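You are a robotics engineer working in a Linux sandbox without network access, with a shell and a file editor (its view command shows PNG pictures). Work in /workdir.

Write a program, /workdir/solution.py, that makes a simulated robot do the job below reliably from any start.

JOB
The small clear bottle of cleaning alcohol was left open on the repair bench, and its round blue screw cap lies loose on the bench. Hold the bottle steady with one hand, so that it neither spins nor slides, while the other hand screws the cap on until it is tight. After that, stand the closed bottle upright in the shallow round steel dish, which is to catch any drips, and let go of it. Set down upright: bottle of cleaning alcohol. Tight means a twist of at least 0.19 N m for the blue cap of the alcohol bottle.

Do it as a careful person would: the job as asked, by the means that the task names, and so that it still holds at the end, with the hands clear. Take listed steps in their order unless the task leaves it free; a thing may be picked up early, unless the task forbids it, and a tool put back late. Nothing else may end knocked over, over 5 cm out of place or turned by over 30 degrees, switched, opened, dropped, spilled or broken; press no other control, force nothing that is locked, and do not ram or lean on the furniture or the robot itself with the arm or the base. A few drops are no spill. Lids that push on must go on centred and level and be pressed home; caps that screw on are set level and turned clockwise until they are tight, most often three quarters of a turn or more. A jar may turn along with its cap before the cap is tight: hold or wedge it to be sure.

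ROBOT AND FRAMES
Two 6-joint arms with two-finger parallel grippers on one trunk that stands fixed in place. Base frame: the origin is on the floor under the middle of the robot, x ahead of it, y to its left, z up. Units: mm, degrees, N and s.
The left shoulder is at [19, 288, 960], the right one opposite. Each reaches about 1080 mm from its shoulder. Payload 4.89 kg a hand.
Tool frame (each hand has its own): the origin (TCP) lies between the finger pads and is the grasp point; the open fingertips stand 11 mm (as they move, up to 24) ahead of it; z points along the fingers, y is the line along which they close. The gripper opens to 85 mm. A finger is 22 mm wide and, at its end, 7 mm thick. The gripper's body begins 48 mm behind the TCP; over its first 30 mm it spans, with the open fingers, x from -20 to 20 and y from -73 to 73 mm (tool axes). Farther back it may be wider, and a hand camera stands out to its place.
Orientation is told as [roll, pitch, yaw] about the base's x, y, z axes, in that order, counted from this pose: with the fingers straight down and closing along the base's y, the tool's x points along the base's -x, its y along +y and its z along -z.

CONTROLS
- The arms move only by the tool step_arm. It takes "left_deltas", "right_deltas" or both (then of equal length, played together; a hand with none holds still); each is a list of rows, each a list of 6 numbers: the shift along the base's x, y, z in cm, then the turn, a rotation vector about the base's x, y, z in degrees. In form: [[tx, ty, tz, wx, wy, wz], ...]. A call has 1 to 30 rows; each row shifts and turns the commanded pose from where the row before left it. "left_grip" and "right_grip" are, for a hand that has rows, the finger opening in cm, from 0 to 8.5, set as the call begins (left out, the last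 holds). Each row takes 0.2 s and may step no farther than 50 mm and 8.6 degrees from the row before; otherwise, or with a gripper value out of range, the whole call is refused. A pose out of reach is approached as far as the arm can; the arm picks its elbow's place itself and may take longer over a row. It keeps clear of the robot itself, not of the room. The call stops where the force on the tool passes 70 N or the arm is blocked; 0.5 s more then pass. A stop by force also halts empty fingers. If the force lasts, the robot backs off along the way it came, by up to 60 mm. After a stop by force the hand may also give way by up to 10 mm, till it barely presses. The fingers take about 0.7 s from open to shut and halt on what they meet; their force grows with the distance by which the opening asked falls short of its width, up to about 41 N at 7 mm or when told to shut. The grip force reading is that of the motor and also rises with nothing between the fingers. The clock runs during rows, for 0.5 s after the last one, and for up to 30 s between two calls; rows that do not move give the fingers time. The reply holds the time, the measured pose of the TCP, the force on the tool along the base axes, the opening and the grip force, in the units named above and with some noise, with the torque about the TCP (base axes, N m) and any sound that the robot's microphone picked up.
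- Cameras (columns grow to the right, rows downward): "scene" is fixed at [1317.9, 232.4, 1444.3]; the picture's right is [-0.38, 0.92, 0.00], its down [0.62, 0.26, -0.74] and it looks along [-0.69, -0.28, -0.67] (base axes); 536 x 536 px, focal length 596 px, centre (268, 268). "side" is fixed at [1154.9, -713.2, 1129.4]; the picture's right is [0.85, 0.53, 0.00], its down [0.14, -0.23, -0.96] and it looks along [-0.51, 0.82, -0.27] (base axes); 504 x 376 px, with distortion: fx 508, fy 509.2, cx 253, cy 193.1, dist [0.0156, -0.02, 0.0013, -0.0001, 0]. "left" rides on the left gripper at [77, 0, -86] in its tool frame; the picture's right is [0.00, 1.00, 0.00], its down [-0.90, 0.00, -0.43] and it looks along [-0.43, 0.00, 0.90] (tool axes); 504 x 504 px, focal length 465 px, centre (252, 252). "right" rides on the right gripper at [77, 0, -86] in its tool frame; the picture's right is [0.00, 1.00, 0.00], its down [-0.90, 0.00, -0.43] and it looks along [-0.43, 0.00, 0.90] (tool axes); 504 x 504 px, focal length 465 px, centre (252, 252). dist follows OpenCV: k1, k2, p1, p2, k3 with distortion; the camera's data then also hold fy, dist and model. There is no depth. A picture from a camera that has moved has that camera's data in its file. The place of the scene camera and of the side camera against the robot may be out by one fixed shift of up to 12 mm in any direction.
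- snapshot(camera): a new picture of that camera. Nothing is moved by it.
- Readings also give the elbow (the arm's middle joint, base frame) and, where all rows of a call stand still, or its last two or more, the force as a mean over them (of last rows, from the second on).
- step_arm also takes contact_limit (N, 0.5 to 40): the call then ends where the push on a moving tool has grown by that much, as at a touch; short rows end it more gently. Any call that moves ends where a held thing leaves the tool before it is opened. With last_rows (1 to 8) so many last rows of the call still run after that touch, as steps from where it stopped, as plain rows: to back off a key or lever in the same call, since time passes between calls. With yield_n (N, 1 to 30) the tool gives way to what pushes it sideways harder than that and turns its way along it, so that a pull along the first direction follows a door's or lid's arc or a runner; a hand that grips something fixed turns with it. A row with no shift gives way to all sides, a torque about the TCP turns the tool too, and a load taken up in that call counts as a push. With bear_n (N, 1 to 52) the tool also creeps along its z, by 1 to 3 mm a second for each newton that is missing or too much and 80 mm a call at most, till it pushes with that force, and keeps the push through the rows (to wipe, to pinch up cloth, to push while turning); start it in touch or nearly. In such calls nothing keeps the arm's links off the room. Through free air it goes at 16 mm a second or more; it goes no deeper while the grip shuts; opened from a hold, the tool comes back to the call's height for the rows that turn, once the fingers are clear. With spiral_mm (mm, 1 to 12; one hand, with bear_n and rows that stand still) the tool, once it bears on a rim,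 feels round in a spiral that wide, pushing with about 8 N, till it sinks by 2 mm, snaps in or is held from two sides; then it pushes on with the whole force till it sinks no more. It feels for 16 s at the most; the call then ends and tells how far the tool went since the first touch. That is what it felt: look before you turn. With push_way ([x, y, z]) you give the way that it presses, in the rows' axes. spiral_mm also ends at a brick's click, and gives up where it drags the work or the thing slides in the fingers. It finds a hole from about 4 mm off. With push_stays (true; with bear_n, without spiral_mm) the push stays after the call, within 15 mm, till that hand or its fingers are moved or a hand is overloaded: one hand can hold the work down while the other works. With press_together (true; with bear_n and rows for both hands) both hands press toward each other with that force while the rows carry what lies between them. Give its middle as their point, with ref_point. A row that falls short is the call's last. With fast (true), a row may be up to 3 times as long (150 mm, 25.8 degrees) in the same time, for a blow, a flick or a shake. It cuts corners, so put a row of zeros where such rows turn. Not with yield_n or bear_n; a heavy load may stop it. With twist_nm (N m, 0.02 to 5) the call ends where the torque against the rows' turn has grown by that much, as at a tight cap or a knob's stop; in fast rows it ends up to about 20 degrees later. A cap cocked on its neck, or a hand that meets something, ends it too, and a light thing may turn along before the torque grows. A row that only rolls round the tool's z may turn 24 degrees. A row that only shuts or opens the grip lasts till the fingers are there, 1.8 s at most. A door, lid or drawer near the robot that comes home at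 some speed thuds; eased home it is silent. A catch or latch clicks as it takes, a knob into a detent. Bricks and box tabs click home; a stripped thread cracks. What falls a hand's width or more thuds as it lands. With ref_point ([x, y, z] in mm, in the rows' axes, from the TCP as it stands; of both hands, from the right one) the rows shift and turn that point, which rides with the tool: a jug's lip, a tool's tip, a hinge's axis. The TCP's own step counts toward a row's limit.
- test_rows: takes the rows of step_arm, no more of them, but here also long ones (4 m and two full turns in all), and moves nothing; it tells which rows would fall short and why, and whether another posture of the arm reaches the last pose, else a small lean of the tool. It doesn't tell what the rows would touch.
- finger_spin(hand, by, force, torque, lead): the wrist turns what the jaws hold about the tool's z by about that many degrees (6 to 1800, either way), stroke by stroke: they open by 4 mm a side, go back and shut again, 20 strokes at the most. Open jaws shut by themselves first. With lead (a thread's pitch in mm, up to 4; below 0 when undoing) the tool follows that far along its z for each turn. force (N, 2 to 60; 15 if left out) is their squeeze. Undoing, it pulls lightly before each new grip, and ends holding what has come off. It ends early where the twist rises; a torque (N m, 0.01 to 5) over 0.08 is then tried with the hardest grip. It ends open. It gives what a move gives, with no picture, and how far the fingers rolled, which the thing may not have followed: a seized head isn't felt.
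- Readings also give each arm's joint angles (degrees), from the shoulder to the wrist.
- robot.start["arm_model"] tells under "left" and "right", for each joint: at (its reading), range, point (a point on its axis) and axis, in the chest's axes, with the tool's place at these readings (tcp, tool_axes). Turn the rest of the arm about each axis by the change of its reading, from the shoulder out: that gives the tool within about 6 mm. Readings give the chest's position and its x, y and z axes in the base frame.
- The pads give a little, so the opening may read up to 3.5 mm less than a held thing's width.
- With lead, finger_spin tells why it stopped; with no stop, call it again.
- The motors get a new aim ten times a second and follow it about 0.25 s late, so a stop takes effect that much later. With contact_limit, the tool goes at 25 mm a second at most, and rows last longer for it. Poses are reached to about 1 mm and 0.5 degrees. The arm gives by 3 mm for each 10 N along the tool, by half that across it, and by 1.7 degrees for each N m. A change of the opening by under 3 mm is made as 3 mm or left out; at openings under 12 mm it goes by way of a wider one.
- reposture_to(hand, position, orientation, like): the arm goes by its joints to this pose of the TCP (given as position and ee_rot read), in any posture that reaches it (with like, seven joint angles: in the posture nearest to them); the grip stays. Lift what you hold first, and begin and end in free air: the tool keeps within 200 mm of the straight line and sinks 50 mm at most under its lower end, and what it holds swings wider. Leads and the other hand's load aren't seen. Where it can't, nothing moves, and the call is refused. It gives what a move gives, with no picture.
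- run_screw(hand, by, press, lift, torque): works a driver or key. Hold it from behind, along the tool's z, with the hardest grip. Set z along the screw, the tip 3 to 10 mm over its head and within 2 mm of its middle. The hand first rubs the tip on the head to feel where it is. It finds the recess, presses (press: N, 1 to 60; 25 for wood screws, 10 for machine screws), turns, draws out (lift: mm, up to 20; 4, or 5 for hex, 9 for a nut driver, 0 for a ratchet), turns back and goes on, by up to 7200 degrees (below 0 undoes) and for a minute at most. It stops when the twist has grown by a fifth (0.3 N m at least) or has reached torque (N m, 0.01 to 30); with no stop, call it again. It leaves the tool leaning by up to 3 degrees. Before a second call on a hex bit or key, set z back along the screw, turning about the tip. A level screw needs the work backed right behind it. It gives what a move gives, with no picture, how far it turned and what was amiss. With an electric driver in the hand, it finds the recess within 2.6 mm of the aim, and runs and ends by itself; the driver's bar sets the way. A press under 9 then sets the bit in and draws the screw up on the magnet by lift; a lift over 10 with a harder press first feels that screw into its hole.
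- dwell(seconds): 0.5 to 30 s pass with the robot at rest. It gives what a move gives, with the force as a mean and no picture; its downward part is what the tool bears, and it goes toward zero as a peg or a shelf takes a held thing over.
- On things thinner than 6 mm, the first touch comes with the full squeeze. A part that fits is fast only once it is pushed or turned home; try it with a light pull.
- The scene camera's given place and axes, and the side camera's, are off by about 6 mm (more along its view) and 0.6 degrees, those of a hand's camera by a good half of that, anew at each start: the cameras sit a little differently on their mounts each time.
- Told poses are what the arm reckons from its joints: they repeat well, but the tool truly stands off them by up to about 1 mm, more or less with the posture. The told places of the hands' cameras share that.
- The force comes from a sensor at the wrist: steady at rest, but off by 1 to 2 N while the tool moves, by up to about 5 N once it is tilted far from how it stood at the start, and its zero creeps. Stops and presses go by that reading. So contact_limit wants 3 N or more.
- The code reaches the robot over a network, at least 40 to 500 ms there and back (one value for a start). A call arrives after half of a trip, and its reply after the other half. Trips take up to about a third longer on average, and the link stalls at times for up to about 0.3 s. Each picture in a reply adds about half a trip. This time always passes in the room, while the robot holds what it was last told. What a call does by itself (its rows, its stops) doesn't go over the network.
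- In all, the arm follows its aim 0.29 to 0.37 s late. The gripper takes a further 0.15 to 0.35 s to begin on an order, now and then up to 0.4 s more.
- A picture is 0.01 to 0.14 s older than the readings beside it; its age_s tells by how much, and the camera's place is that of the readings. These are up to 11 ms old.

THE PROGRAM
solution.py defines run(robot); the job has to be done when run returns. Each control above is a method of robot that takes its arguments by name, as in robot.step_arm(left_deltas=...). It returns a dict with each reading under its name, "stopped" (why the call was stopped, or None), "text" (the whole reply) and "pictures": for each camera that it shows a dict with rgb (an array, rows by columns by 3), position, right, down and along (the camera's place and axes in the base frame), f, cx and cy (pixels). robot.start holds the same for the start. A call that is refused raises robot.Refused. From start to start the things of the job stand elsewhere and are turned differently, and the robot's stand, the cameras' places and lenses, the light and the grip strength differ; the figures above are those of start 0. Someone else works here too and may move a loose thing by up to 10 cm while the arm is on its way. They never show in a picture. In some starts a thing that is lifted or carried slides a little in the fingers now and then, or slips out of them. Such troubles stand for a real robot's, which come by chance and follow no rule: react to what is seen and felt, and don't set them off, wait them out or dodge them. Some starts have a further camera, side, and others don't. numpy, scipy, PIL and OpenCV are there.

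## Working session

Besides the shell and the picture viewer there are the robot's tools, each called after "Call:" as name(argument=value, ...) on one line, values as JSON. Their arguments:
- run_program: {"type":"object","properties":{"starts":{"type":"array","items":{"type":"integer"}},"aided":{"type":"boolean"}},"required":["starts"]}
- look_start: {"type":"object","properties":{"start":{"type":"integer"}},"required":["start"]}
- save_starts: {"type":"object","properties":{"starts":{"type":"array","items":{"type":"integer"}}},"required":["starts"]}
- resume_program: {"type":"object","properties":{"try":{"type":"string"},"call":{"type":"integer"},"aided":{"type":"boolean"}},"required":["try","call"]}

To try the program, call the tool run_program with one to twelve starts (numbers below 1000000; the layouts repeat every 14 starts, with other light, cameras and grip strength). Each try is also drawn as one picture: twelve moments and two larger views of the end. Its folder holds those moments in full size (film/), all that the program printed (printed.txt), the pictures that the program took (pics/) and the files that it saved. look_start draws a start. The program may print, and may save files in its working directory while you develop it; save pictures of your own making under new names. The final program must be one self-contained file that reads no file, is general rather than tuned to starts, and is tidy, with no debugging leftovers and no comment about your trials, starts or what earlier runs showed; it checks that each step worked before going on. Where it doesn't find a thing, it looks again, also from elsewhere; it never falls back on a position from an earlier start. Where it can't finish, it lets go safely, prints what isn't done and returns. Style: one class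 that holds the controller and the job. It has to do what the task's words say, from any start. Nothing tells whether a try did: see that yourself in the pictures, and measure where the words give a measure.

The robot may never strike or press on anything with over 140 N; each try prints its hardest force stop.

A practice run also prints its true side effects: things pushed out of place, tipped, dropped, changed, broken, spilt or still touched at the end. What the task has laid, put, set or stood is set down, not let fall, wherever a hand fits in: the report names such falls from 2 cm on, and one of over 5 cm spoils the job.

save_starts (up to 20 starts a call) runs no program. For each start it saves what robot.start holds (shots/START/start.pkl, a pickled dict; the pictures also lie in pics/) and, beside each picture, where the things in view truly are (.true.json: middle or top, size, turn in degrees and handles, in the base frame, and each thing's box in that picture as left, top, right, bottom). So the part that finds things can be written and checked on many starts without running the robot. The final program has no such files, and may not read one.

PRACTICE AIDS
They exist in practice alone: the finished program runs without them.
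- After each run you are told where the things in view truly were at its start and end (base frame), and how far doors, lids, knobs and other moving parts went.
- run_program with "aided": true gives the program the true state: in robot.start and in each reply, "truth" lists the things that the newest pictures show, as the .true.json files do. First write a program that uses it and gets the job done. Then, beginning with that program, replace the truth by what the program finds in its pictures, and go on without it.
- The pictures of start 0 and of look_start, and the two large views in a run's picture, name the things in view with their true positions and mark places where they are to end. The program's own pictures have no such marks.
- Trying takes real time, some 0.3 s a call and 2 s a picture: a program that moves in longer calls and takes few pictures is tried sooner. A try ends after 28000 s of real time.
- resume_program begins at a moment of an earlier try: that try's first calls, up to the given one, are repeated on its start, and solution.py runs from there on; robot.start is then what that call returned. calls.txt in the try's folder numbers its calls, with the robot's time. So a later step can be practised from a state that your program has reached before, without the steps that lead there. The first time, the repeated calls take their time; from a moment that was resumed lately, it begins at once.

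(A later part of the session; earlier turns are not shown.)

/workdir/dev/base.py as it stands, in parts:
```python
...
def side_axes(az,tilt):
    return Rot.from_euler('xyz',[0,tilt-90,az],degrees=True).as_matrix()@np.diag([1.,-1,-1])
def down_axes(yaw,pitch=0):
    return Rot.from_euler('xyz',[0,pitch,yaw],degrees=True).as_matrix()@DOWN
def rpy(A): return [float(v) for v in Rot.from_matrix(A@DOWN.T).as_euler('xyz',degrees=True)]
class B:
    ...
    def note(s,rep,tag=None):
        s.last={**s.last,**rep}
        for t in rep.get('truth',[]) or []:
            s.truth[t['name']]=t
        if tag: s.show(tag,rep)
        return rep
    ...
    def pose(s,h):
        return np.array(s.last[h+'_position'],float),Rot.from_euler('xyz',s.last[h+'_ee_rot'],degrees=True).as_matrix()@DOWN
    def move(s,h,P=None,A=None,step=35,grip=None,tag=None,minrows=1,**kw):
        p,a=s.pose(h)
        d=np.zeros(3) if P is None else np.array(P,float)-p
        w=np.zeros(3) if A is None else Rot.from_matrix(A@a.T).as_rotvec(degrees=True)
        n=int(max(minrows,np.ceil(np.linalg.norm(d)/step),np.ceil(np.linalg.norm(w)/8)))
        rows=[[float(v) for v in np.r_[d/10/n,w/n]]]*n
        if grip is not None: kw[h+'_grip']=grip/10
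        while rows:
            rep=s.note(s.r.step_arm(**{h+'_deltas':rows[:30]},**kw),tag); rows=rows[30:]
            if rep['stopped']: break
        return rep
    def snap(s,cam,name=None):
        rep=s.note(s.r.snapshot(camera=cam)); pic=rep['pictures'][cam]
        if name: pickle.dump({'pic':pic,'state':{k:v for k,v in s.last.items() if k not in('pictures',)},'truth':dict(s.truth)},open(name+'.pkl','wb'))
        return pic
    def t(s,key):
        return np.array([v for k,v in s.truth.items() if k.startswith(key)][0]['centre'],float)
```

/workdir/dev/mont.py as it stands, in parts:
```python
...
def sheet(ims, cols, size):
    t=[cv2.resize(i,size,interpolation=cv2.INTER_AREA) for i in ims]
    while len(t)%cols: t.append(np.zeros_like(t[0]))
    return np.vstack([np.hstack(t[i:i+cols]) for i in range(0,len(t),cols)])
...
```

Call:
run_program(starts=[1], aided=true)

```text
start 1: the program ran to its end; ended at 42 s after 32 calls; force stops 0; side effects: alcohol bottle is still touched; alcohol bottle/cap is still touched; picture: runs/003_start1/film.png
truly, at the start (base frame, mm): bottle of cleaning alcohol middle [723.0, -55.0, 810.0], turned 10.0 degrees; steel screw dish middle [957.0, -70.0, 772.0], turned 68.0 degrees; white cotton wipe middle [644.0, -243.0, 760.0], its own corners [[608.0, -204.0, 760.0], [609.0, -275.0, 760.0], [680.0, -282.0, 760.0], [678.0, -211.0, 760.0]], 100% lying open; blue cap of the alcohol bottle middle [670.0, -162.0, 766.0], turned -90.0 degrees; brown power board middle [810.0, -262.0, 773.0], turned -82.0 degrees
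truly, at the end (base frame, mm): bottle of cleaning alcohol middle [723.0, -55.0, 810.0], turned 10.0 degrees; steel screw dish middle [957.0, -70.0, 772.0], turned 68.0 degrees; blue cap of the alcohol bottle middle [723.0, -55.0, 875.0], turned -126.0 degrees; white cotton wipe middle [644.0, -243.0, 760.0], its own corners [[608.0, -204.0, 760.0], [609.0, -275.0, 760.0], [680.0, -282.0, 760.0], [678.0, -211.0, 760.0]], 100% lying open; brown power board middle [810.0, -262.0, 773.0], turned -82.0 degrees; glass rinsing cup middle [980.0, -262.0, 785.0], turned -90.0 degrees; white diffuser plate middle [935.0, 273.0, 761.0], turned 0.0 degrees
[repost] t=4.2 stop=None
    left [600.6, 32.7, 979.7] [-0.2, 75.2, 144.3] F [-2.5, 2.0, 1.1] T [0.02, -0.02, -0.05] w 85.3 0.0
[pre2] t=10.7 stop=None
    left [674.1, -19.6, 810.4] [1.2, 74.6, 145.1] F [-2.5, 2.8, 1.1] T [-0.03, 0.0, -0.13] w 85.3 0.0
[in] t=15.1 stop=None
    left [723.5, -55.4, 809.9] [-0.7, 74.7, 143.8] F [-2.9, 2.6, 0.8] T [-0.03, -0.05, -0.1] w 85.3 0.1
[grip] t=18.4 stop=None
    left [723.5, -55.2, 810.1] [-0.6, 74.9, 144.0] F [-3.0, 2.8, 1.0] T [-0.03, -0.02, -0.11] w 47.2 20.0
[touch] t=28.0 stop=stopped in row 9 (right hand): the force on the tool changed by as much as was asked; the commanded pose now l
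    right [670.1, -161.8, 781.2] [0.0, 0.0, 0.1] F [-0.7, 0.0, 1.4] T [0.04, -0.03, -0.01] w 45.1 0.0
[up] t=29.2 stop=None
    right [670.1, -162.0, 786.3] [0.0, -0.1, 0.0] F [-0.5, -0.4, -0.5] T [0.08, -0.06, -0.02] w 45.1 0.2
[grip] t=32.1 stop=None
    right [670.1, -161.9, 786.4] [0.0, -0.1, -0.1] F [0.0, -0.4, -0.3] T [0.07, -0.01, -0.03] w 28.3 20.3
[lift] t=34.5 stop=None
    right [670.1, -161.9, 919.6] [0.1, -0.2, -0.1] F [-0.6, 0.2, -0.5] T [0.0, -0.09, -0.02] w 28.3 20.7
[over] t=37.0 stop=None
    left [723.5, -55.4, 810.1] [-0.6, 74.9, 144.0] F [-2.5, 2.1, 0.8] T [-0.03, -0.01, -0.1] w 47.2 19.8
    right [723.1, -54.9, 920.3] [-0.1, 0.2, -35.7] F [-0.4, -0.3, 0.0] T [0.06, -0.06, -0.01] w 28.3 20.6
[over] t=39.8 stop=None
    left [723.4, -55.6, 810.1] [-0.6, 74.9, 144.0] F [-2.5, 2.4, 1.2] T [-0.04, 0.0, -0.13] w 47.2 19.6
    right [723.1, -55.2, 894.9] [-0.1, -0.4, -35.6] F [-0.3, 0.5, -0.1] T [-0.06, -0.04, 0.0] w 28.3 20.5
```

```bash
cd /workdir; cat > dev/sheet.py <<'E'
import sys,glob,cv2,numpy as np,os
# usage: sheet.py rundir pattern cols size [names...]
d=sys.argv[1]; cols=int(sys.argv[3]); sz=int(sys.argv[4])
fs=sorted(f for p in sys.argv[2].split(',') for f in glob.glob(f'{d}/pics/{p}.png'))
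t=[]
for f in fs:
    im=cv2.imread(f); s=sz/max(im.shape[:2]); im=cv2.resize(im,None,fx=s,fy=s,interpolation=cv2.INTER_AREA if s<1 else cv2.INTER_CUBIC)
    c=np.zeros((sz,sz,3),np.uint8); c[:im.shape[0],:im.shape[1]]=im[:sz,:sz]
    cv2.putText(c,os.path.basename(f)[:-4],(4,16),0,0.55,(0,255,255),1); t.append(c)
while len(t)%cols: t.append(np.zeros_like(t[0]))
cv2.imwrite('/workdir/dev/t.png',np.vstack([np.hstack(t[i:i+cols]) for i in range(0,len(t),cols)]))
print(len(fs))
E
python3 dev/sheet.py runs/003_start1 '0[1-9]?_*,00[1-9]_*' 5 400
```

```text
19
```

View /workdir/dev/t.png

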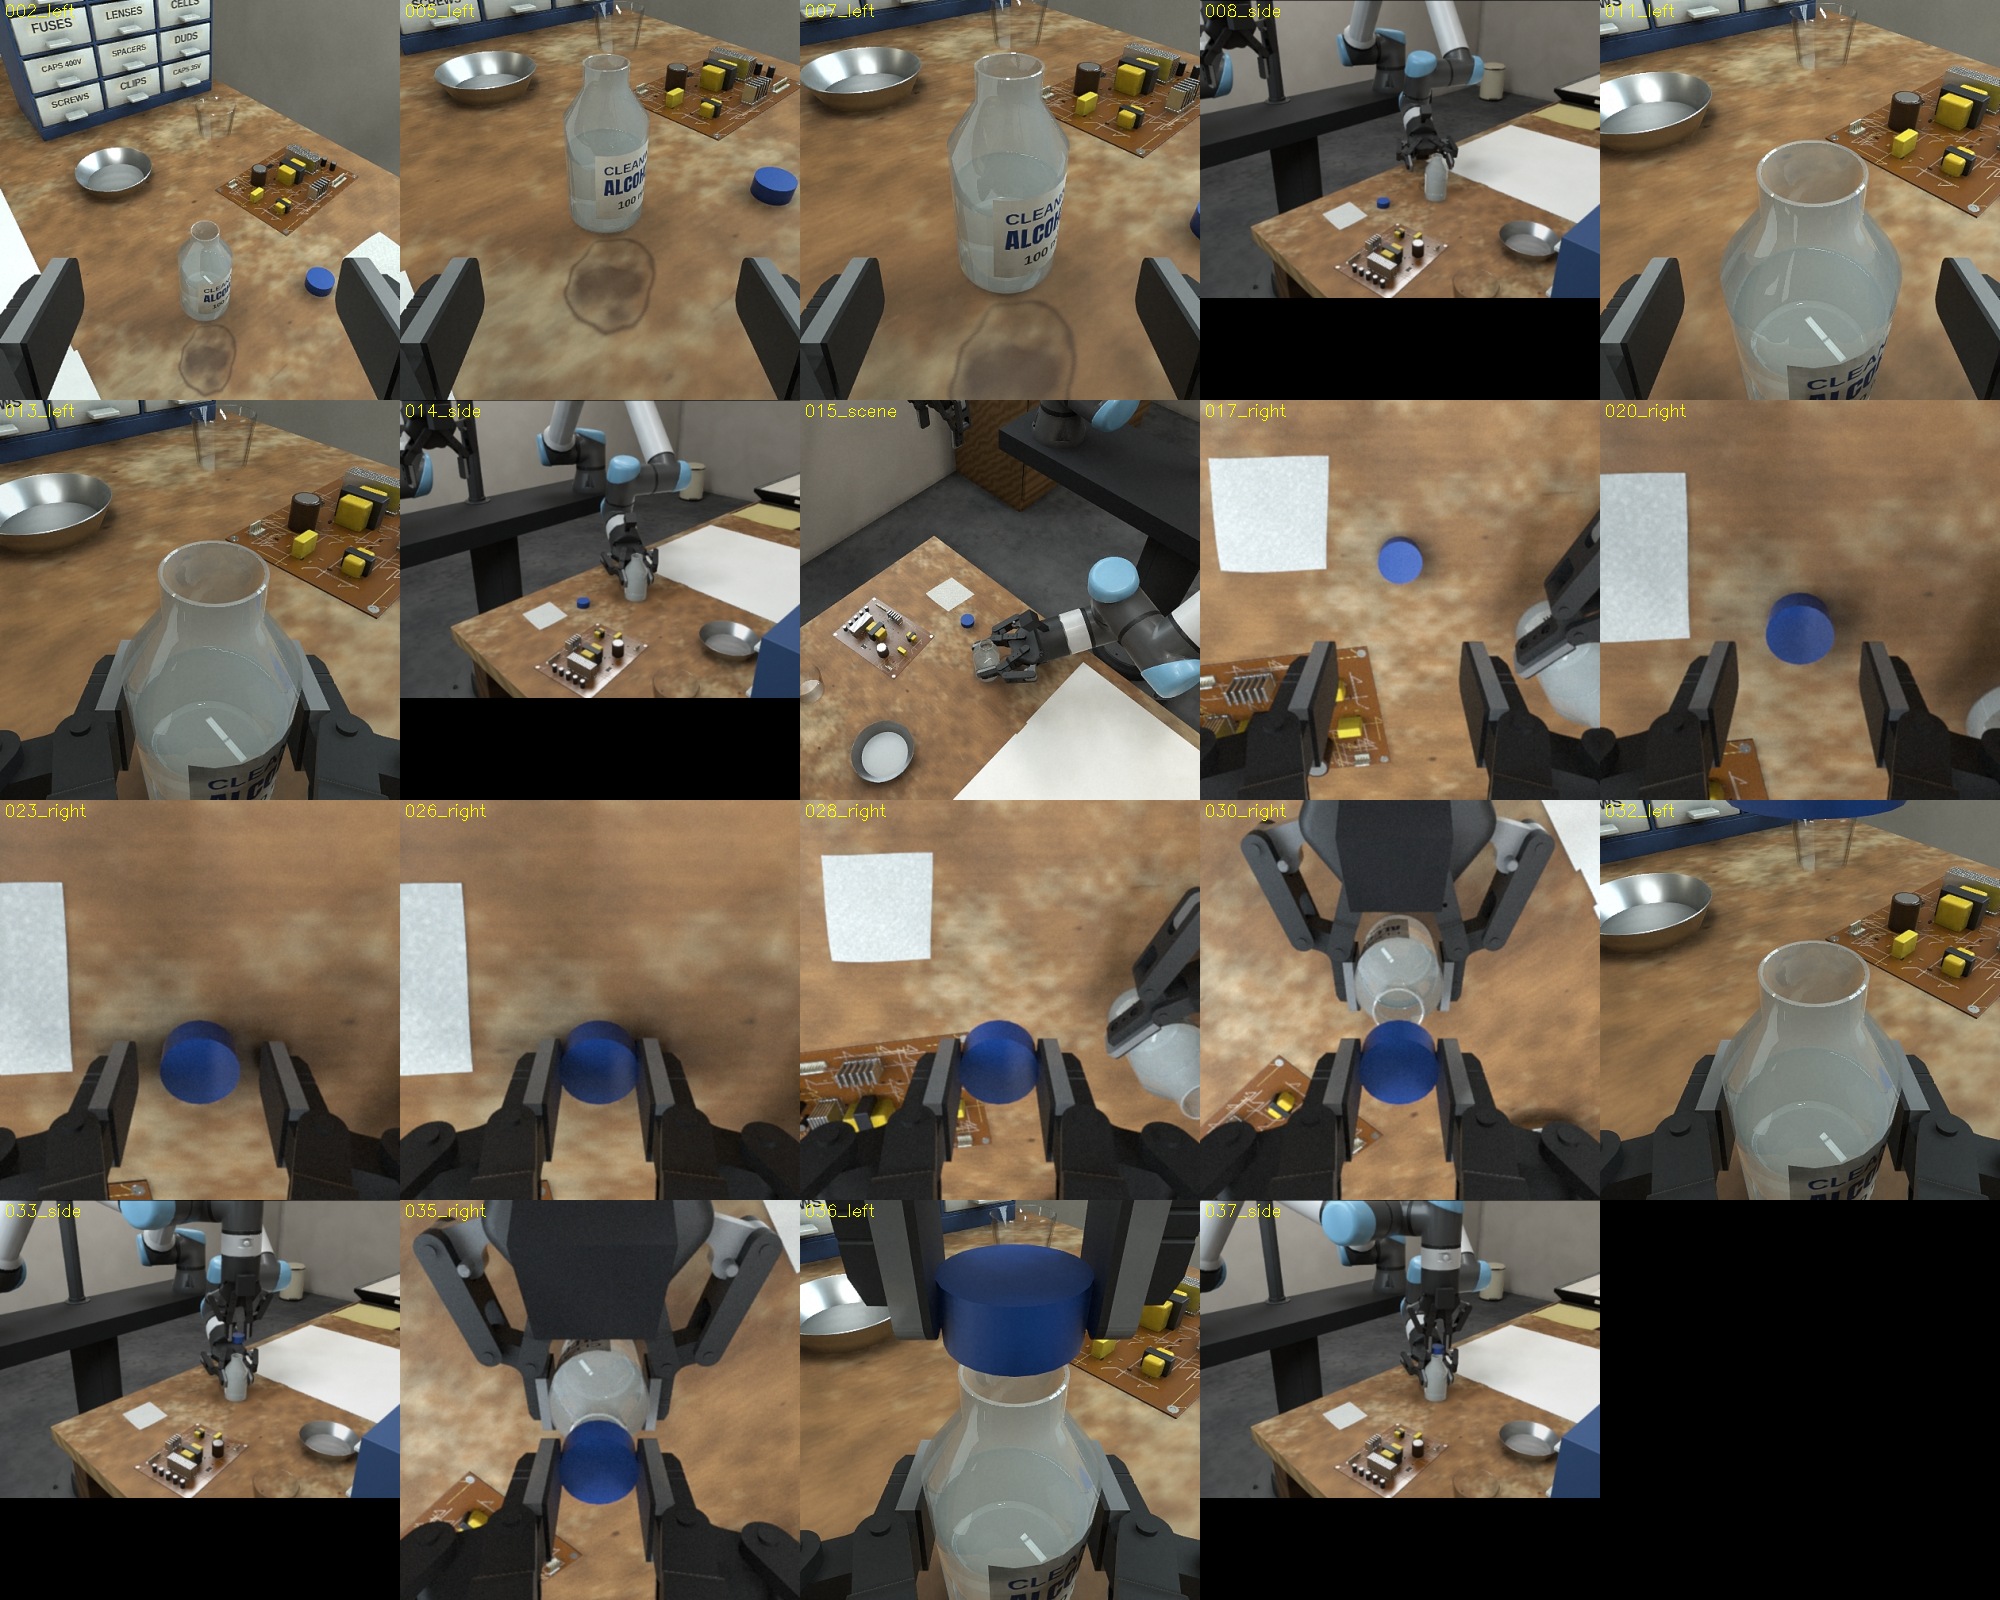

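```bash
cd /workdir; cat > dev/e2.py <<'E'
def run(robot):
    b=B(robot)
    p,A=b.pose('right')
    b.move('right',p-[0,0,25],A,tag='down',contact_limit=4,step=2)
    b.snap('left','l7'); print(b.truth.get('blue cap of the alcohol bottle'))
    b.hands=['right']
    for i in range(6):
        p,A=b.pose('right')
        b.note(robot.step_arm(right_deltas=[[0,0,0,0,0,-7.5]]*4,bear_n=4,twist_nm=0.15),'turn')
        print(b.truth.get('blue cap of the alcohol bottle'))
    b.snap('left','l8'); b.snap('side')
    b.hands=['left','right']
    b.note(robot.finger_spin(hand='right',by=720,force=20,torque=0.28,lead=3),'spin')
    b.snap('left','l9'); b.snap('side')
    print(b.truth)
E
cat dev/base.py dev/e2.py > solution.py
```

```text
(no output)
```

Call:
resume_program(try="003_start1", call=32, aided=true)

```text
start 1: the program ran to its end; ended at 83 s after 13 calls; force stops 0; side effects: alcohol bottle is still touched; picture: runs/004_start1/film.png
truly, at the start (base frame, mm): bottle of cleaning alcohol middle [723.0, -55.0, 810.0], turned 10.0 degrees; steel screw dish middle [957.0, -70.0, 772.0], turned 68.0 degrees; white cotton wipe middle [644.0, -243.0, 760.0], its own corners [[608.0, -204.0, 760.0], [609.0, -275.0, 760.0], [680.0, -282.0, 760.0], [678.0, -211.0, 760.0]], 100% lying open; blue cap of the alcohol bottle middle [670.0, -162.0, 766.0], turned -90.0 degrees; brown power board middle [810.0, -262.0, 773.0], turned -82.0 degrees
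truly, at the end (base frame, mm): bottle of cleaning alcohol middle [723.0, -55.0, 810.0], turned 11.0 degrees; steel screw dish middle [957.0, -70.0, 772.0], turned 68.0 degrees; blue cap of the alcohol bottle middle [723.0, -55.0, 856.0], turned -32.0 degrees; white cotton wipe middle [644.0, -243.0, 760.0], its own corners [[608.0, -204.0, 760.0], [609.0, -275.0, 760.0], [680.0, -282.0, 760.0], [678.0, -211.0, 760.0]], 100% lying open; brown power board middle [810.0, -262.0, 773.0], turned -82.0 degrees; glass rinsing cup middle [980.0, -262.0, 785.0], turned -90.0 degrees; white diffuser plate middle [935.0, 273.0, 761.0], turned 0.0 degrees
.6
    >> ['right hand out of reach, approached as far as the arm can: row 1 (row 1: joint 6 at its end (1 is at the shoulder); short by 0.0 mm and 6.0 degrees)']
{'name': 'blue cap of the alcohol bottle', 'centre': [724.0, -56.0, 857.0], 'size': [29.0, 29.0, 13.0], 'yaw': 113.0, 'tilt': 0, 'foot_top_z': [851.0, 864.0]}
[turn] t=54.7 stop=None
    right [722.8, -55.5, 876.9] [-0.2, -0.4, -157.1] F [-4.4, 1.3, 4.4] T [0.02, 0.07, 0.04] w 28.3 20.5
    >> ['right hand out of reach, approached as far as the arm can: row 1 (row 1: joint 6 at its end (1 is at the shoulder); short by 0.0 mm and 7.0 degrees)']
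{'name': 'blue cap of the alcohol bottle', 'centre': [724.0, -56.0, 857.0], 'size': [29.0, 29.0, 13.0], 'yaw': 113.0, 'tilt': 0, 'foot_top_z': [851.0, 864.0]}
[spin] t=81.4 stop=the twist at the wrist rose to the torque asked for
    left [723.6, -55.5, 810.0] [-0.4, 74.9, 144.1] F [-3.1, 1.7, 1.0] T [-0.05, -0.05, -0.05] w 47.2 19.7
    right [723.2, -55.9, 875.5] [-0.6, -0.1, -69.6] F [0.1, 0.3, -0.3] T [-0.05, 0.01, 0.0] w 43.3 0.0
    >> ['fingers rolled: 113.0', 'strokes: 3']
{'bottle of cleaning alcohol': {'name': 'bottle of cleaning alcohol', 'centre': [723.0, -55.0, 810.0], 'size': [48.0, 48.0, 100.0], 'yaw': 11.0, 'tilt': 0, 'foot_top_z': [760.0, 860.0]}, 'steel screw dish': {'name': 'steel screw dish', 'centre': [957.0, -70.0, 772.0], 'size': [104.0, 101.0, 23.0], 'yaw': 68.0, 'tilt': 0, 'foot_top_z': [760.0, 783.0]}, 'blue cap of the alcohol bottle': {'name': 'blue cap of the alcohol bottle', 'centre': [723.0, -55.0, 856.0], 'size': [29.0, 29.0, 13.0], 'yaw': -32.0, 'tilt': 0, 'foot_top_z': [849.0, 862.0]}, 'white cotton wipe': {'name': 'white cotton wipe', 'centre': [644.0, -243.0, 760.0], 'corners': [[678.0, -211.0, 760.0], [608.0, -204.0, 760.0], [609.0, -275.0, 760.0], [680.0, -282.0, 760.0]], 'top_z': 761.0, 'own_corners': [[608.0, -204.0, 760.0], [609.0, -275.0, 760.0], [680.0, -282.0, 760.0], [678.0, -211.0, 760.0]], 'lies_open': 1.0}, 'brown power board': {'name': 'brown power board', 'centre': [810.0, -262.0, 773.0], 'size': [170.0, 120.0, 26.0], 'yaw': -82.0, 'tilt': 0, 'foot_top_z': [760.0, 786.0]}, 'glass rinsing cup': {'name': 'glass rinsing cup', 'centre': [980.0, -262.0, 785.0], 'size': [66.0, 64.0, 50.0], 'yaw': -90.0, 'tilt': 0, 'foot_top_z': [760.0, 810.0]}, 'white diffuser plate': {'name': 'white diffuser plate', 'centre': [935.0, 273.0, 761.0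], 'size': [714.0, 410.0, 2.0], 'yaw': 0.0, 'tilt': 0, 'foot_top_z': [760.0, 761.0]}}
```

```bash
cd /workdir; head -n 26 runs/004_start1/printed.txt | cut -c1-200; python3 dev/sheet.py runs/004_start1 '*_left' 4 450; ls runs/004_start1/pics
```

```text
[down] t=44.6 stop=stopped in row 11 (right hand): the force on the tool changed by as much as was asked; the commanded pose now 
    left [723.2, -55.3, 810.1] [-0.5, 75.0, 144.0] F [-2.1, 3.3, 1.0] T [-0.06, -0.03, -0.17] w 47.2 20.1
    right [722.8, -55.5, 878.3] [-0.1, -0.3, -35.6] F [0.1, -0.6, 0.6] T [0.11, 0.04, 0.01] w 28.3 20.6
{'name': 'blue cap of the alcohol bottle', 'centre': [723.0, -55.0, 859.0], 'size': [29.0, 29.0, 13.0], 'yaw': -126.0, 'tilt': 0, 'foot_top_z': [852.0, 865.0]}
[turn] t=47.0 stop=None
    right [722.7, -55.8, 878.0] [-0.1, -0.2, -65.4] F [-1.6, -0.3, 4.7] T [-0.04, -0.01, 0.05] w 28.3 20.6
{'name': 'blue cap of the alcohol bottle', 'centre': [723.0, -55.0, 858.0], 'size': [29.0, 29.0, 13.0], 'yaw': -155.0, 'tilt': 0, 'foot_top_z': [852.0, 865.0]}
[turn] t=48.8 stop=None
    right [722.5, -55.6, 877.5] [0.0, -0.2, -95.6] F [-2.1, -1.8, 4.5] T [0.0, 0.09, 0.03] w 28.3 20.7
{'name': 'blue cap of the alcohol bottle', 'centre': [723.0, -55.0, 858.0], 'size': [29.0, 29.0, 13.0], 'yaw': 174.0, 'tilt': 0, 'foot_top_z': [851.0, 864.0]}
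[turn] t=50.5 stop=None
    right [722.5, -55.2, 877.2] [-0.1, -0.4, -125.4] F [-2.8, -1.7, 3.4] T [0.05, -0.03, 0.03] w 28.3 20.4
{'name': 'blue cap of the alcohol bottle', 'centre': [724.0, -55.0, 858.0], 'size': [29.0, 29.0, 13.0], 'yaw': 145.0, 'tilt': 0, 'foot_top_z': [851.0, 864.0]}
[turn] t=52.4 stop=None
    right [722.3, -55.1, 876.9] [0.1, -0.4, -155.4] F [-3.2, -0.1, 4.3] T [0.15, 0.09, 0.04] w 28.3 20.5
{'name': 'blue cap of the alcohol bottle', 'centre': [724.0, -55.0, 857.0], 'size': [29.0, 29.0, 13.0], 'yaw': 115.0, 'tilt': 0, 'foot_top_z': [851.0, 864.0]}
[turn] t=53.6 stop=None
    right [722.7, -55.5, 876.9] [-0.2, -0.4, -157.1] F [-4.5, 1.5, 4.3] T [0.01, 0.08, 0.04] w 28.3 20.6
    >> ['right hand out of reach, approached as far as the arm can: row 1 (row 1: joint 6 at its end (1 is at the shoulder); short by 0.0 mm and 6.0 degrees)']
{'name': 'blue cap of the alcohol bottle', 'centre': [724.0, -56.0, 857.0], 'size': [29.0, 29.0, 13.0], 'yaw': 113.0, 'tilt': 0, 'foot_top_z': [851.0, 864.0]}
[turn] t=54.7 stop=None
    right [722.8, -55.5, 876.9] [-0.2, -0.4, -157.1] F [-4.4, 1.3, 4.4] T [0.02, 0.07, 0.04] w 28.3 20.5
    >> ['right hand out of reach, approached as far as the arm can: row 1 (row 1: joint 6 at its end (1 is at the shoulder); short by 0.0 mm and 7.0 degrees)']
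{'name': 'blue cap of the alcohol bottle', 'centre': [724.0, -56.0, 857.0], 'size': [29.0, 29.0, 13.0], 'yaw': 113.0, 'tilt': 0, 'foot_top_z': [851.0, 864.0]}
[spin] t=81.4 stop=the twist at the wrist rose to the torque asked for
    left [723.6, -55.5, 810.0] [-0.4, 74.9, 144.1] F [-3.1, 1.7, 1.0] T [-0.05, -0.05, -0.05] w 47.2 19.7
3
039_side.json
039_side.png
041_left.json
041_left.png
050_left.json
050_left.png
051_side.json
051_side.png
055_left.json
055_left.png
056_side.json
056_side.png
```

View /workdir/dev/t.png

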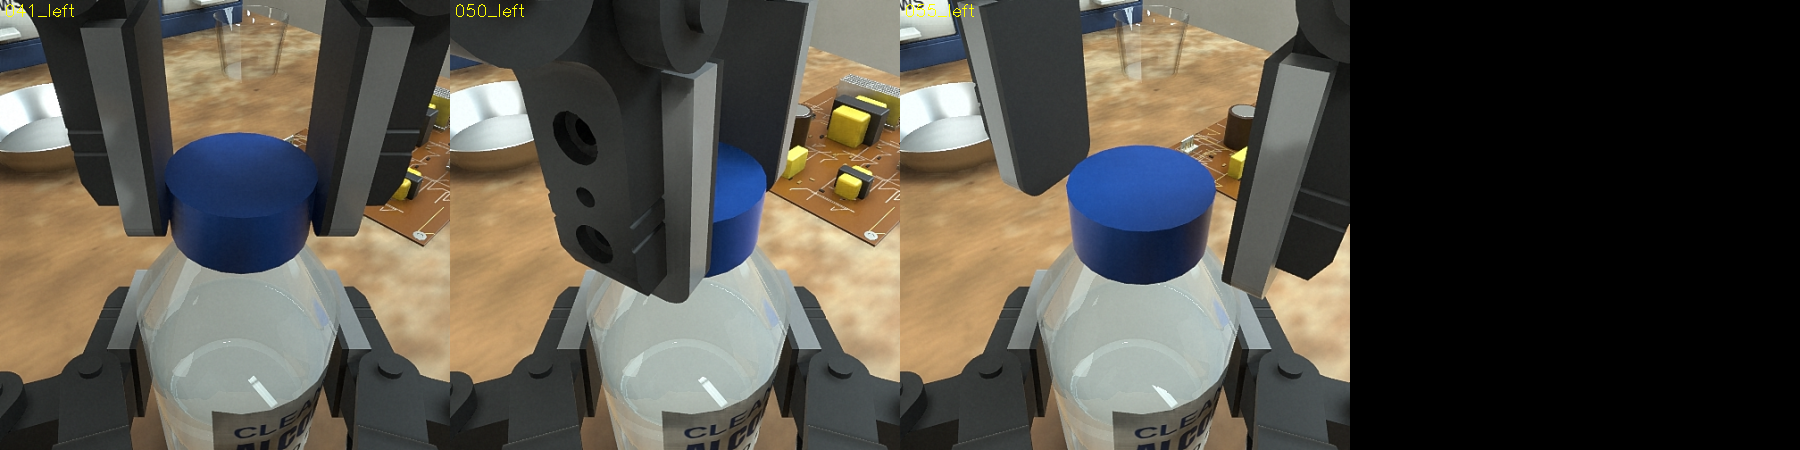

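```bash
cd /workdir; cat > dev/e3.py <<'E'
def run(robot):
    b=B(robot); b.hands=[]
    p,A=b.pose('right')
    b.move('right',grip=40)
    b.note(robot.step_arm(right_deltas=[[0,0,0,0,0,22]]*10))
    b.move('right',p,down_axes(185))
    def rd(tag):
        T=[];TL=[];F=[]
        for k in range(3):
            r=b.note(robot.dwell(seconds=0.5)); T.append(r['right_ft_torque'][2]); TL.append(r['left_ft_torque'][2]); F.append(r['right_wrist_force'])
        c=b.truth['blue cap of the alcohol bottle']
        print(tag,'yaw',b.last['right_ee_rot'][2],'z',b.last['right_position'][2],'Tz',T,'L',TL,'F',np.mean(F,0).round(1),'cap',c['yaw'],c['foot_top_z'],'bot',b.truth['bottle of cleaning alcohol']['yaw'])
    rd('open')
    b.move('right',grip=0); rd('shut')
    r=b.note(robot.step_arm(right_deltas=[[0,0,0,0,0,-8]]*30,bear_n=3,twist_nm=0.15),'turn'); rd('t')
    for i in range(26):
        r=b.note(robot.step_arm(right_deltas=[[0,0,0,0,0,-2]]*2,bear_n=3)); 
        ex=[l for l in r['text'].split('\n') if not l.startswith(('left','right','chest','time_s'))]
        rd(str(ex))
E
cat dev/base.py dev/e3.py > solution.py
```

```text
(no output)
```

Call:
resume_program(try="004_start1", call=34, aided=true)

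```text
start 1: the program ran to its end; ended at 214 s after 118 calls; force stops 0; side effects: alcohol bottle is still touched; alcohol bottle/cap is still touched; picture: runs/005_start1/film.png
truly, at the start (base frame, mm): bottle of cleaning alcohol middle [723.0, -55.0, 810.0], turned 10.0 degrees; steel screw dish middle [957.0, -70.0, 772.0], turned 68.0 degrees; white cotton wipe middle [644.0, -243.0, 760.0], its own corners [[608.0, -204.0, 760.0], [609.0, -275.0, 760.0], [680.0, -282.0, 760.0], [678.0, -211.0, 760.0]], 100% lying open; blue cap of the alcohol bottle middle [670.0, -162.0, 766.0], turned -90.0 degrees; brown power board middle [810.0, -262.0, 773.0], turned -82.0 degrees
truly, at the end (base frame, mm): bottle of cleaning alcohol middle [723.0, -56.0, 810.0], turned 10.0 degrees; steel screw dish middle [957.0, -70.0, 772.0], turned 68.0 degrees; blue cap of the alcohol bottle middle [723.0, -56.0, 856.0], turned -37.0 degrees; white cotton wipe middle [644.0, -243.0, 760.0], its own corners [[608.0, -204.0, 760.0], [609.0, -275.0, 760.0], [680.0, -282.0, 760.0], [678.0, -211.0, 760.0]], 100% lying open; brown power board middle [810.0, -262.0, 773.0], turned -82.0 degrees; glass rinsing cup middle [980.0, -262.0, 785.0], turned -90.0 degrees; white diffuser plate middle [935.0, 273.0, 761.0], turned 0.0 degrees
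8 Tz [0.34, 0.33, 0.33] L [-0.42, -0.44, -0.42] F [-1.1  0.7  4.7] cap -30.0 [849.0, 862.0] bot 10.0
[] yaw -82.6 z 875.8 Tz [0.35, 0.35, 0.35] L [-0.43, -0.44, -0.42] F [-1.8  1.9  2.7] cap -34.0 [849.0, 862.0] bot 10.0
[] yaw -86.2 z 875.7 Tz [0.49, 0.49, 0.48] L [-0.62, -0.59, -0.58] F [-2.   1.7  2.7] cap -37.0 [849.0, 862.0] bot 10.0
[] yaw -90.5 z 875.4 Tz [0.47, 0.46, 0.46] L [-0.54, -0.52, -0.58] F [-0.6  0.3  2.7] cap -37.0 [849.0, 862.0] bot 10.0
[] yaw -94.5 z 875.3 Tz [0.44, 0.42, 0.42] L [-0.53, -0.52, -0.52] F [-0.8  0.3  2.8] cap -37.0 [849.0, 862.0] bot 10.0
[] yaw -98.6 z 875.1 Tz [0.4, 0.39, 0.39] L [-0.5, -0.47, -0.46] F [-1.   0.3  3.5] cap -37.0 [849.0, 862.0] bot 10.0
[] yaw -102.6 z 875.0 Tz [0.35, 0.35, 0.34] L [-0.44, -0.46, -0.45] F [-1.   0.   2.9] cap -37.0 [849.0, 862.0] bot 10.0
[] yaw -106.5 z 874.8 Tz [0.32, 0.33, 0.32] L [-0.42, -0.41, -0.37] F [-1.  -0.1  3.3] cap -37.0 [849.0, 862.0] bot 10.0
[] yaw -110.8 z 874.8 Tz [0.28, 0.28, 0.27] L [-0.36, -0.37, -0.37] F [-0.8 -0.3  0.3] cap -37.0 [849.0, 862.0] bot 10.0
[] yaw -114.7 z 874.6 Tz [0.23, 0.22, 0.22] L [-0.31, -0.29, -0.27] F [-1.5 -0.1  3.7] cap -36.0 [849.0, 862.0] bot 10.0
[] yaw -118.8 z 874.5 Tz [0.19, 0.19, 0.17] L [-0.28, -0.29, -0.29] F [-1.3 -0.4  3.4] cap -36.0 [849.0, 862.0] bot 10.0
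[] yaw -123.0 z 874.4 Tz [0.1, 0.1, 0.1] L [-0.2, -0.19, -0.17] F [-1.2 -0.1  4.4] cap -36.0 [849.0, 862.0] bot 10.0
[] yaw -126.5 z 874.4 Tz [0.37, 0.36, 0.36] L [-0.44, -0.43, -0.41] F [0.1 0.3 3.1] cap -37.0 [849.0, 862.0] bot 10.0
[] yaw -130.2 z 874.3 Tz [0.62, 0.61, 0.6] L [-0.68, -0.66, -0.68] F [-0.2  0.1  2.5] cap -38.0 [849.0, 862.0] bot 9.0
[] yaw -134.4 z 874.2 Tz [0.5, 0.49, 0.49] L [-0.56, -0.53, -0.55] F [-0.2  0.3  2.8] cap -37.0 [849.0, 862.0] bot 9.0
[] yaw -138.3 z 874.2 Tz [0.45, 0.44, 0.43] L [-0.53, -0.51, -0.53] F [-1.3  0.6  3.4] cap -37.0 [849.0, 862.0] bot 9.0
[] yaw -142.3 z 874.0 Tz [0.41, 0.4, 0.41] L [-0.53, -0.48, -0.48] F [-2.   0.8  3.1] cap -37.0 [849.0, 862.0] bot 9.0
[] yaw -146.6 z 873.9 Tz [0.38, 0.38, 0.38] L [-0.47, -0.45, -0.45] F [-0.3  0.2  3. ] cap -37.0 [849.0, 862.0] bot 10.0
[] yaw -150.5 z 873.7 Tz [0.35, 0.36, 0.34] L [-0.43, -0.42, -0.44] F [-0.7  0.5  2.9] cap -37.0 [849.0, 862.0] bot 10.0
[] yaw -154.6 z 873.6 Tz [0.29, 0.29, 0.28] L [-0.38, -0.39, -0.41] F [-1.7  1.9  3.6] cap -37.0 [849.0, 862.0] bot 10.0
[] yaw -156.2 z 873.6 Tz [0.29, 0.29, 0.28] L [-0.38, -0.38, -0.38] F [-1.9  1.7  1.6] cap -37.0 [849.0, 862.0] bot 10.0
```

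```bash
cd /workdir; head -n 14 runs/005_start1/printed.txt | cut -c1-200; cat runs/005_start1/calls.txt | head -14
```

```text
open yaw -174.9 z 878.4 Tz [-0.01, -0.01, -0.01] L [-0.13, -0.18, -0.16] F [-0.2  0.5  0.1] cap -126.0 [852.0, 865.0] bot 10.0
shut yaw -175.0 z 878.5 Tz [-0.03, -0.02, -0.01] L [-0.17, -0.16, -0.12] F [-0.1  1.8  0.4] cap -126.0 [852.0, 865.0] bot 10.0
[turn] t=67.6 stop=None
t yaw -55.4 z 876.1 Tz [0.01, 0.01, 0.01] L [-0.18, -0.17, -0.15] F [-1.6  2.2  2.9] cap -7.0 [850.0, 862.0] bot 10.0
[] yaw -59.3 z 876.0 Tz [0.08, 0.08, 0.08] L [-0.24, -0.17, -0.19] F [-0.9  2.4  3.4] cap -11.0 [849.0, 862.0] bot 10.0
[] yaw -63.1 z 876.0 Tz [0.12, 0.12, 0.12] L [-0.26, -0.25, -0.25] F [-1.   2.2  2.9] cap -14.0 [849.0, 862.0] bot 10.0
[] yaw -67.2 z 875.9 Tz [0.19, 0.18, 0.19] L [-0.28, -0.29, -0.29] F [-1.1  1.7  3.2] cap -18.0 [849.0, 862.0] bot 10.0
[] yaw -70.8 z 875.9 Tz [0.21, 0.21, 0.21] L [-0.33, -0.32, -0.33] F [-1.4  2.5  0.8] cap -22.0 [849.0, 862.0] bot 10.0
[] yaw -74.7 z 875.8 Tz [0.3, 0.29, 0.29] L [-0.41, -0.34, -0.36] F [-1.5  1.2  4. ] cap -26.0 [849.0, 862.0] bot 10.0
[] yaw -78.7 z 875.8 Tz [0.34, 0.33, 0.33] L [-0.42, -0.44, -0.42] F [-1.1  0.7  4.7] cap -30.0 [849.0, 862.0] bot 10.0
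[] yaw -82.6 z 875.8 Tz [0.35, 0.35, 0.35] L [-0.43, -0.44, -0.42] F [-1.8  1.9  2.7] cap -34.0 [849.0, 862.0] bot 10.0
[] yaw -86.2 z 875.7 Tz [0.49, 0.49, 0.48] L [-0.62, -0.59, -0.58] F [-2.   1.7  2.7] cap -37.0 [849.0, 862.0] bot 10.0
[] yaw -90.5 z 875.4 Tz [0.47, 0.46, 0.46] L [-0.54, -0.52, -0.58] F [-0.6  0.3  2.7] cap -37.0 [849.0, 862.0] bot 10.0
[] yaw -94.5 z 875.3 Tz [0.44, 0.42, 0.42] L [-0.53, -0.52, -0.52] F [-0.8  0.3  2.8] cap -37.0 [849.0, 862.0] bot 10.0
1 4.2 s reposture_to
2 4.5 s snapshot
3 6.7 s step_arm
4 7.0 s snapshot
5 10.7 s step_arm
6 11.1 s snapshot
7 11.6 s snapshot
8 15.1 s step_arm
9 15.5 s snapshot
10 18.4 s step_arm
11 18.8 s snapshot
12 19.4 s snapshot
13 19.8 s snapshot
14 22.8 s step_arm
```

```bash
cd /workdir; python3 - <<'E'
s=open('dev/base.py').read()
s=s.replace("rows=[[float(v) for v in np.r_[d/10/n,w/n]]]*n","rows=[[float(v) for v in np.r_[d/10/n,w/n]]]*n+[[0.]*6]")
s=s.replace("""    def t(s,key):""","""    def yaw(s):
        q=s.last['right_joint angles']; return q[0]-q[6]
    def roll(s,to):
        d=to-s.yaw(); n=int(max(1,np.ceil(abs(d)/20)))
        return s.note(s.r.step_arm(right_deltas=[[0,0,0,0,0,d/n]]*n+[[0.]*6]))
    def log(s,tag):
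        o=[]
        for k in ('bottle','blue cap','steel'):
            v=[v for n,v in s.truth.items() if n.startswith(k)]
            if v: o.append(f"{k[:3]}{v[0]['centre']}/{v[0]['tilt']}")
        print(tag,s.last['time_s'],' '.join(o).replace('.0',''),'L',s.last['left_position'],s.last['left_gripper_width'],'R',s.last['right_position'],s.last['right_gripper_width'])
    def t(s,key):""")
s=s.replace("        if name: pickle.dump(","        if name: s.log(name)\n        if name: pickle.dump(")
open('dev/base.py','w').write(s)
E
cat > dev/e4.py <<'E'
def azim(p): return np.degrees(np.arctan2(p[1]-420,p[0]-60))
def unit(az): return np.array([np.cos(np.radians(az)),np.sin(np.radians(az)),0])
TILT=11; GZ=814
def run(robot):
    b=B(robot); b.hands=[]; b.log('start')
    b.note(robot.reposture_to(hand='left',position=[540,220,1020],orientation=rpy(side_axes(-28,20)),like=[15,30,0,100,30,-80,0]))
    b.snap('left','Lover')
    # cap
    cap=b.t('blue cap')
    b.move('right',np.r_[cap[:2],1020],down_axes(0),grip=45); b.snap('right','Rhigh')
    for k in range(3):
        cap=b.t('blue cap'); bot=b.t('bottle')
        yaw=np.degrees(np.arctan2(*(bot-cap)[1::-1]))
        b.move('right',np.r_[cap[:2],925]); b.roll(yaw-180 if yaw>40 else yaw+180 if yaw<0 else yaw-150); b.snap('right',f'Ropp{k}')
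        b.roll(yaw); b.snap('right',f'Rhov{k}')
        if np.linalg.norm(b.t('blue cap')-cap)>3: continue
        b.move('right',np.r_[cap[:2],805]); b.snap('right',f'Rlow{k}')
        if np.linalg.norm(b.t('blue cap')-cap)<3: break
    b.move('right',np.r_[cap[:2],770],contact_limit=4,step=4); z=b.pose('right')[0][2]; print('touch',z)
    b.move('right',np.r_[cap[:2],z+3.5]); b.snap('right','Rpre')
    b.move('right',grip=0); b.snap('right','Rgrip'); print('grip force',b.last['right_gripper_force'])
    b.move('right',np.r_[cap[:2],930]); b.snap('right','Rlift')
    for k in range(3):
        bot=b.t('bottle'); az=azim(bot); u=unit(az); A=side_axes(az,TILT)
        b.move('right',np.r_[(bot-130*unit(az+90))[:2],930]) if k==0 and np.hypot(bot[0]-60,bot[1]+420)<1000 else None
        b.move('left',np.r_[bot[:2],900]-170*u,A); b.snap('left',f'La{k}')
        if np.linalg.norm(b.t('bottle')-bot)>3: continue
        b.move('left',np.r_[bot[:2],GZ+10]-130*u,A); 
        b.move('left',np.r_[bot[:2],GZ]-70*u,A); b.snap('left',f'Lb{k}')
        if np.linalg.norm(b.t('bottle')-bot)>3: continue
        b.move('left',np.r_[bot[:2],GZ]-4*u,A,step=15); b.snap('left',f'Lc{k}')
        if np.linalg.norm(b.t('bottle')-bot)<3: break
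    b.move('left',grip=0); b.snap('left','Lgrip'); print('grip force',b.last['left_gripper_force'])
    bot=b.t('bottle'); far=np.hypot(bot[0]-60,bot[1]+420)-885
    if far>0:
        p=b.pose('left')[0]; b.move('left',p+[0,0,5]); p=p-[far/0.9,0,0]; b.move('left',p+[0,0,5],step=15); b.move('left',p-[0,0,3],contact_limit=3,step=2); b.snap('left','Lmoved'); bot=b.t('bottle')
    b.roll(az); b.snap('right','Rwait')
    b.move('right',np.r_[bot[:2],905]); b.snap('left','Lhi')
    b.move('right',np.r_[bot[:2],892],down_axes(az)); b.snap('left','Lhov'); b.snap('right','Rneck')
    if b.last['right_gripper_width']<20 or b.t('blue cap')[2]<850: print('LOST'); b.snap('scene','Slost'); return
    d=b.t('bottle')-b.t('blue cap'); p=b.pose('right')[0]
    if np.hypot(*d[:2])>1.5: p[:2]+=d[:2]; b.move('right',p)
    b.move('right',p-[0,0,25],contact_limit=4,step=2); b.snap('left','Lseat')
    b.move('right',grip=45); b.snap('left','Lopen')
    b.roll(az+180); p=np.r_[b.t('blue cap')[:2],877]; b.move('right',p,down_axes(az+180)); b.snap('right','Rseat')
    b.move('right',grip=0); z0=b.note(robot.dwell(seconds=0.5))['right_ft_torque'][2]; y0=b.yaw()
    b.note(robot.step_arm(right_deltas=[[0,0,0,0,0,-8]]*30,bear_n=3,twist_nm=0.15))
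    for i in range(14):
        r=b.note(robot.step_arm(right_deltas=[[0,0,0,0,0,-2.5]]*2+[[0.]*6]*2,bear_n=3)); T=r['right_ft_torque'][2]-z0
        if T>0.3: break
    print('turned',y0-b.yaw(),'T',T,'F',r['right_wrist_force'],b.truth['blue cap of the alcohol bottle']['yaw'])
    b.move('right',grip=45); b.move('right',b.pose('right')[0]+[0,0,25]); b.roll(20)
    b.move('right',np.r_[(bot-150*unit(az+90))[:2],960]); b.snap('left','Ltight')
    dish=b.t('steel')
    b.move('right',[min(dish[0]-150,760),dish[1]-170,1020],down_axes(40,-15)); b.snap('right','Rdish'); b.snap('scene','Sdish')
    p=b.pose('left')[0]; b.move('left',p+[0,0,35],step=15); b.snap('left','Lup')
    for k in range(3):
        dish=b.t('steel'); az=azim(dish); u=unit(az); A=side_axes(az,TILT)
        b.move('left',np.r_[dish[:2],GZ+35]-90*u,A,step=20); b.snap('left',f'Lnear{k}')
        if np.linalg.norm(b.t('steel')-dish)>3: continue
        b.move('left',np.r_[dish[:2],GZ+35]-4*u,A,step=20); b.snap('left',f'Labove{k}'); b.snap('right',f'Rabove{k}')
        if np.linalg.norm(b.t('steel')-dish)<3: break
    print(b.last['left_joint angles'])
    b.move('left',np.r_[dish[:2],GZ-5]-4*u,A,step=4,contact_limit=4); b.snap('left','Ldown')
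    b.move('left',grip=75); b.move('left',b.pose('left')[0]-120*u+[0,0,25],step=20); b.snap('left','Lend')
E
cat dev/base.py dev/e4.py > solution.py
```

```text
(no output)
```

Call:
run_program(starts=[2], aided=true)

```text
start 2: the program ran to its end; ended at 111 s after 74 calls; force stops 0; side effects: none; picture: runs/006_start2/film.png
truly, at the start (base frame, mm): bottle of cleaning alcohol middle [920.0, -41.0, 810.0], turned 40.0 degrees; steel screw dish middle [1020.0, 83.0, 772.0], turned -23.0 degrees; white cotton wipe middle [644.0, -193.0, 760.0], its own corners [[608.0, -154.0, 760.0], [609.0, -225.0, 760.0], [679.0, -232.0, 760.0], [678.0, -161.0, 760.0]], 100% lying open; blue cap of the alcohol bottle middle [756.0, -80.0, 766.0], turned -90.0 degrees; brown power board middle [896.0, -180.0, 773.0], turned -82.0 degrees; white diffuser plate middle [1021.0, 355.0, 761.0], turned 0.0 degrees
truly, at the end (base frame, mm): bottle of cleaning alcohol middle [1026.0, 83.0, 814.0], turned 60.0 degrees; steel screw dish middle [1020.0, 83.0, 772.0], turned -23.0 degrees; blue cap of the alcohol bottle middle [1026.0, 83.0, 860.0], turned -29.0 degrees; white diffuser plate middle [1021.0, 355.0, 761.0], turned 0.0 degrees; white cotton wipe middle [644.0, -193.0, 760.0], its own corners [[608.0, -154.0, 760.0], [609.0, -225.0, 760.0], [679.0, -232.0, 760.0], [678.0, -161.0, 760.0]], 100% lying open; brown power board middle [896.0, -180.0, 773.0], turned -82.0 degrees; small drawer marked CAPS 400V middle [1188.0, -28.0, 855.0], slid to 0.0 (shut 0.0, open 110.0); small drawer marked SCREWS middle [1188.0, -28.0, 799.0], slid to 0.0 (shut 0.0, open 110.0); small drawer marked FUSES middle [1188.0, -28.0, 911.0], slid to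 0.0 (shut 0.0, open 110.0); glass rinsing cup middle [1066.0, -180.0, 785.0], turned -90.0 degrees; small drawer marked SPACERS middle [1188.0, -140.0, 855.0], slid to 0.0 (shut 0.0, open 110.0); small drawer marked CLIPS middle [1188.0, -140.0, 799.0], slid to 0.0 (shut 0.0, open 110.0); small parts cabinet middle [1195.0, -140.0, 884.0], turned -90.0 degrees
truly, parts that move: small drawer marked FUSES slides from 0 (shut) to 110 (open) mm: 0 at the start, 0 to 0 on the way, 0 at the end; small drawer marked LENSES slides from 0 (shut) to 110 (open) mm: 0 at the start, 0 to 0 on the way, 0 at the end; small drawer marked CAPS 400V slides from 0 (shut) to 110 (open) mm: 0 at the start, 0 to 0 on the way, 0 at the end; small drawer marked SPACERS slides from 0 (shut) to 110 (open) mm: 0 at the start, 0 to 0 on the way, 0 at the end; small drawer marked SCREWS slides from 0 (shut) to 110 (open) mm: 0 at the start, 0 to 0 on the way, 0 at the end; small drawer marked CLIPS slides from 0 (shut) to 110 (open) mm: 0 at the start, 0 to 0 on the way, 0 at the end; small drawer marked DUDS slides from 0 (shut) to 110 (open) mm: 0 at the start, 0 to 0 on the way, 0 at the end; small drawer marked CAPS 35V slides from 0 (shut) to 110 (open) mm: 0 at the start, 0 to 0 on the way, 0 at the end
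0
Lgrip 41.3 bot[921, -39, 810]/0 blu[859, -155, 911]/0 ste[1020, 83, 772]/0 L [916.9, -38.7, 814.4] 47.3 R [858.3, -155.6, 929.3] 30.0
grip force 35.5
Lmoved 46.6 bot[864, -42, 810]/0 blu[859, -156, 911]/0 ste[1020, 83, 772]/0 L [854.4, -38.7, 819.6] 47.3 R [858.3, -155.6, 929.3] 30.0
Rwait 48.8 bot[864, -42, 810]/0 blu[859, -156, 911]/0 ste[1020, 83, 772]/0 L [854.4, -38.7, 819.6] 47.3 R [858.3, -155.6, 929.4] 30.0
Lhi 51.2 bot[864, -43, 810]/0 blu[864, -42, 887]/0 ste[1020, 83, 772]/0 L [854.3, -39.0, 819.6] 47.3 R [863.4, -41.9, 905.2] 30.0
Lhov 53.0 bot[864, -43, 810]/0 blu[865, -42, 873]/0 ste[1020, 83, 772]/0 L [854.3, -39.2, 819.6] 47.3 R [864.2, -42.0, 891.7] 30.0
Rneck 53.0 bot[864, -43, 810]/0 blu[865, -42, 873]/0 ste[1020, 83, 772]/0 L [854.3, -39.2, 819.6] 47.3 R [864.2, -42.0, 891.7] 30.0
Lseat 56.8 bot[864, -42, 810]/0 blu[865, -43, 859]/0 ste[1020, 83, 772]/0 L [854.5, -38.8, 819.6] 47.6 R [864.2, -42.4, 876.8] 30.0
Lopen 59.0 bot[864, -42, 810]/0 blu[865, -43, 859]/0 ste[1020, 83, 772]/0 L [854.6, -38.8, 819.7] 47.6 R [864.2, -42.4, 876.9] 44.8
Rseat 63.7 bot[864, -42, 810]/0 blu[865, -43, 859]/0 ste[1020, 83, 772]/0 L [854.5, -38.8, 819.7] 47.6 R [865.1, -42.5, 877.0] 44.8
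turned 264.8 T 0.34 F [-2.0, 1.5, 3.2] -35.0
Ltight 90.6 bot[864, -42, 810]/0 blu[865, -43, 856]/0 ste[1020, 83, 772]/0 L [854.6, -38.9, 819.9] 47.3 R [793.2, -174.3, 959.5] 44.8
Rdish 92.9 bot[864, -42, 810]/0 blu[864, -43, 856]/0 ste[1020, 83, 772]/0 L [854.6, -38.9, 819.9] 47.3 R [759.7, -86.9, 1020.3] 44.8
Sdish 92.9 bot[864, -42, 810]/0 blu[864, -43, 856]/0 ste[1020, 83, 772]/0 L [854.6, -38.9, 819.9] 47.3 R [759.7, -86.9, 1020.3] 44.8
Lup 95.6 bot[864, -42, 845]/0 blu[864, -43, 891]/0 ste[1020, 83, 772]/0 L [854.3, -38.6, 854.2] 47.3 R [759.9, -87.0, 1020.1] 44.8
Lnear0 99.0 bot[945, 110, 840]/0 blu[946, 110, 886]/0 ste[1020, 83, 772]/0 L [935.2, 112.3, 849.3] 47.3 R [759.9, -86.9, 1020.1] 44.8
Labove0 101.6 bot[1026, 82, 839]/1 blu[1027, 83, 884]/1 ste[1020, 83, 772]/0 L [1016.7, 84.2, 848.6] 46.8 R [759.9, -87.1, 1020.2] 44.8
Rabove0 101.6 bot[1026, 82, 839]/1 blu[1027, 83, 885]/1 ste[1020, 83, 772]/0 L [1016.7, 84.2, 848.6] 46.8 R [759.9, -87.1, 1020.2] 44.8
[9.3, 72.1, 0.0, 32.3, 3.2, -79.9, -1.5]
Ldown 105.1 bot[1026, 83, 814]/0 blu[1026, 83, 860]/0 ste[1020, 83, 772]/0 L [1016.5, 84.5, 823.7] 46.8 R [759.9, -87.0, 1020.2] 44.8
Lend 110.2 bot[1026, 83, 814]/0 blu[1026, 83, 860]/0 ste[1020, 83, 772]/0 L [902.8, 124.1, 848.8] 75.3 R [759.8, -86.9, 1020.2] 44.8
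```

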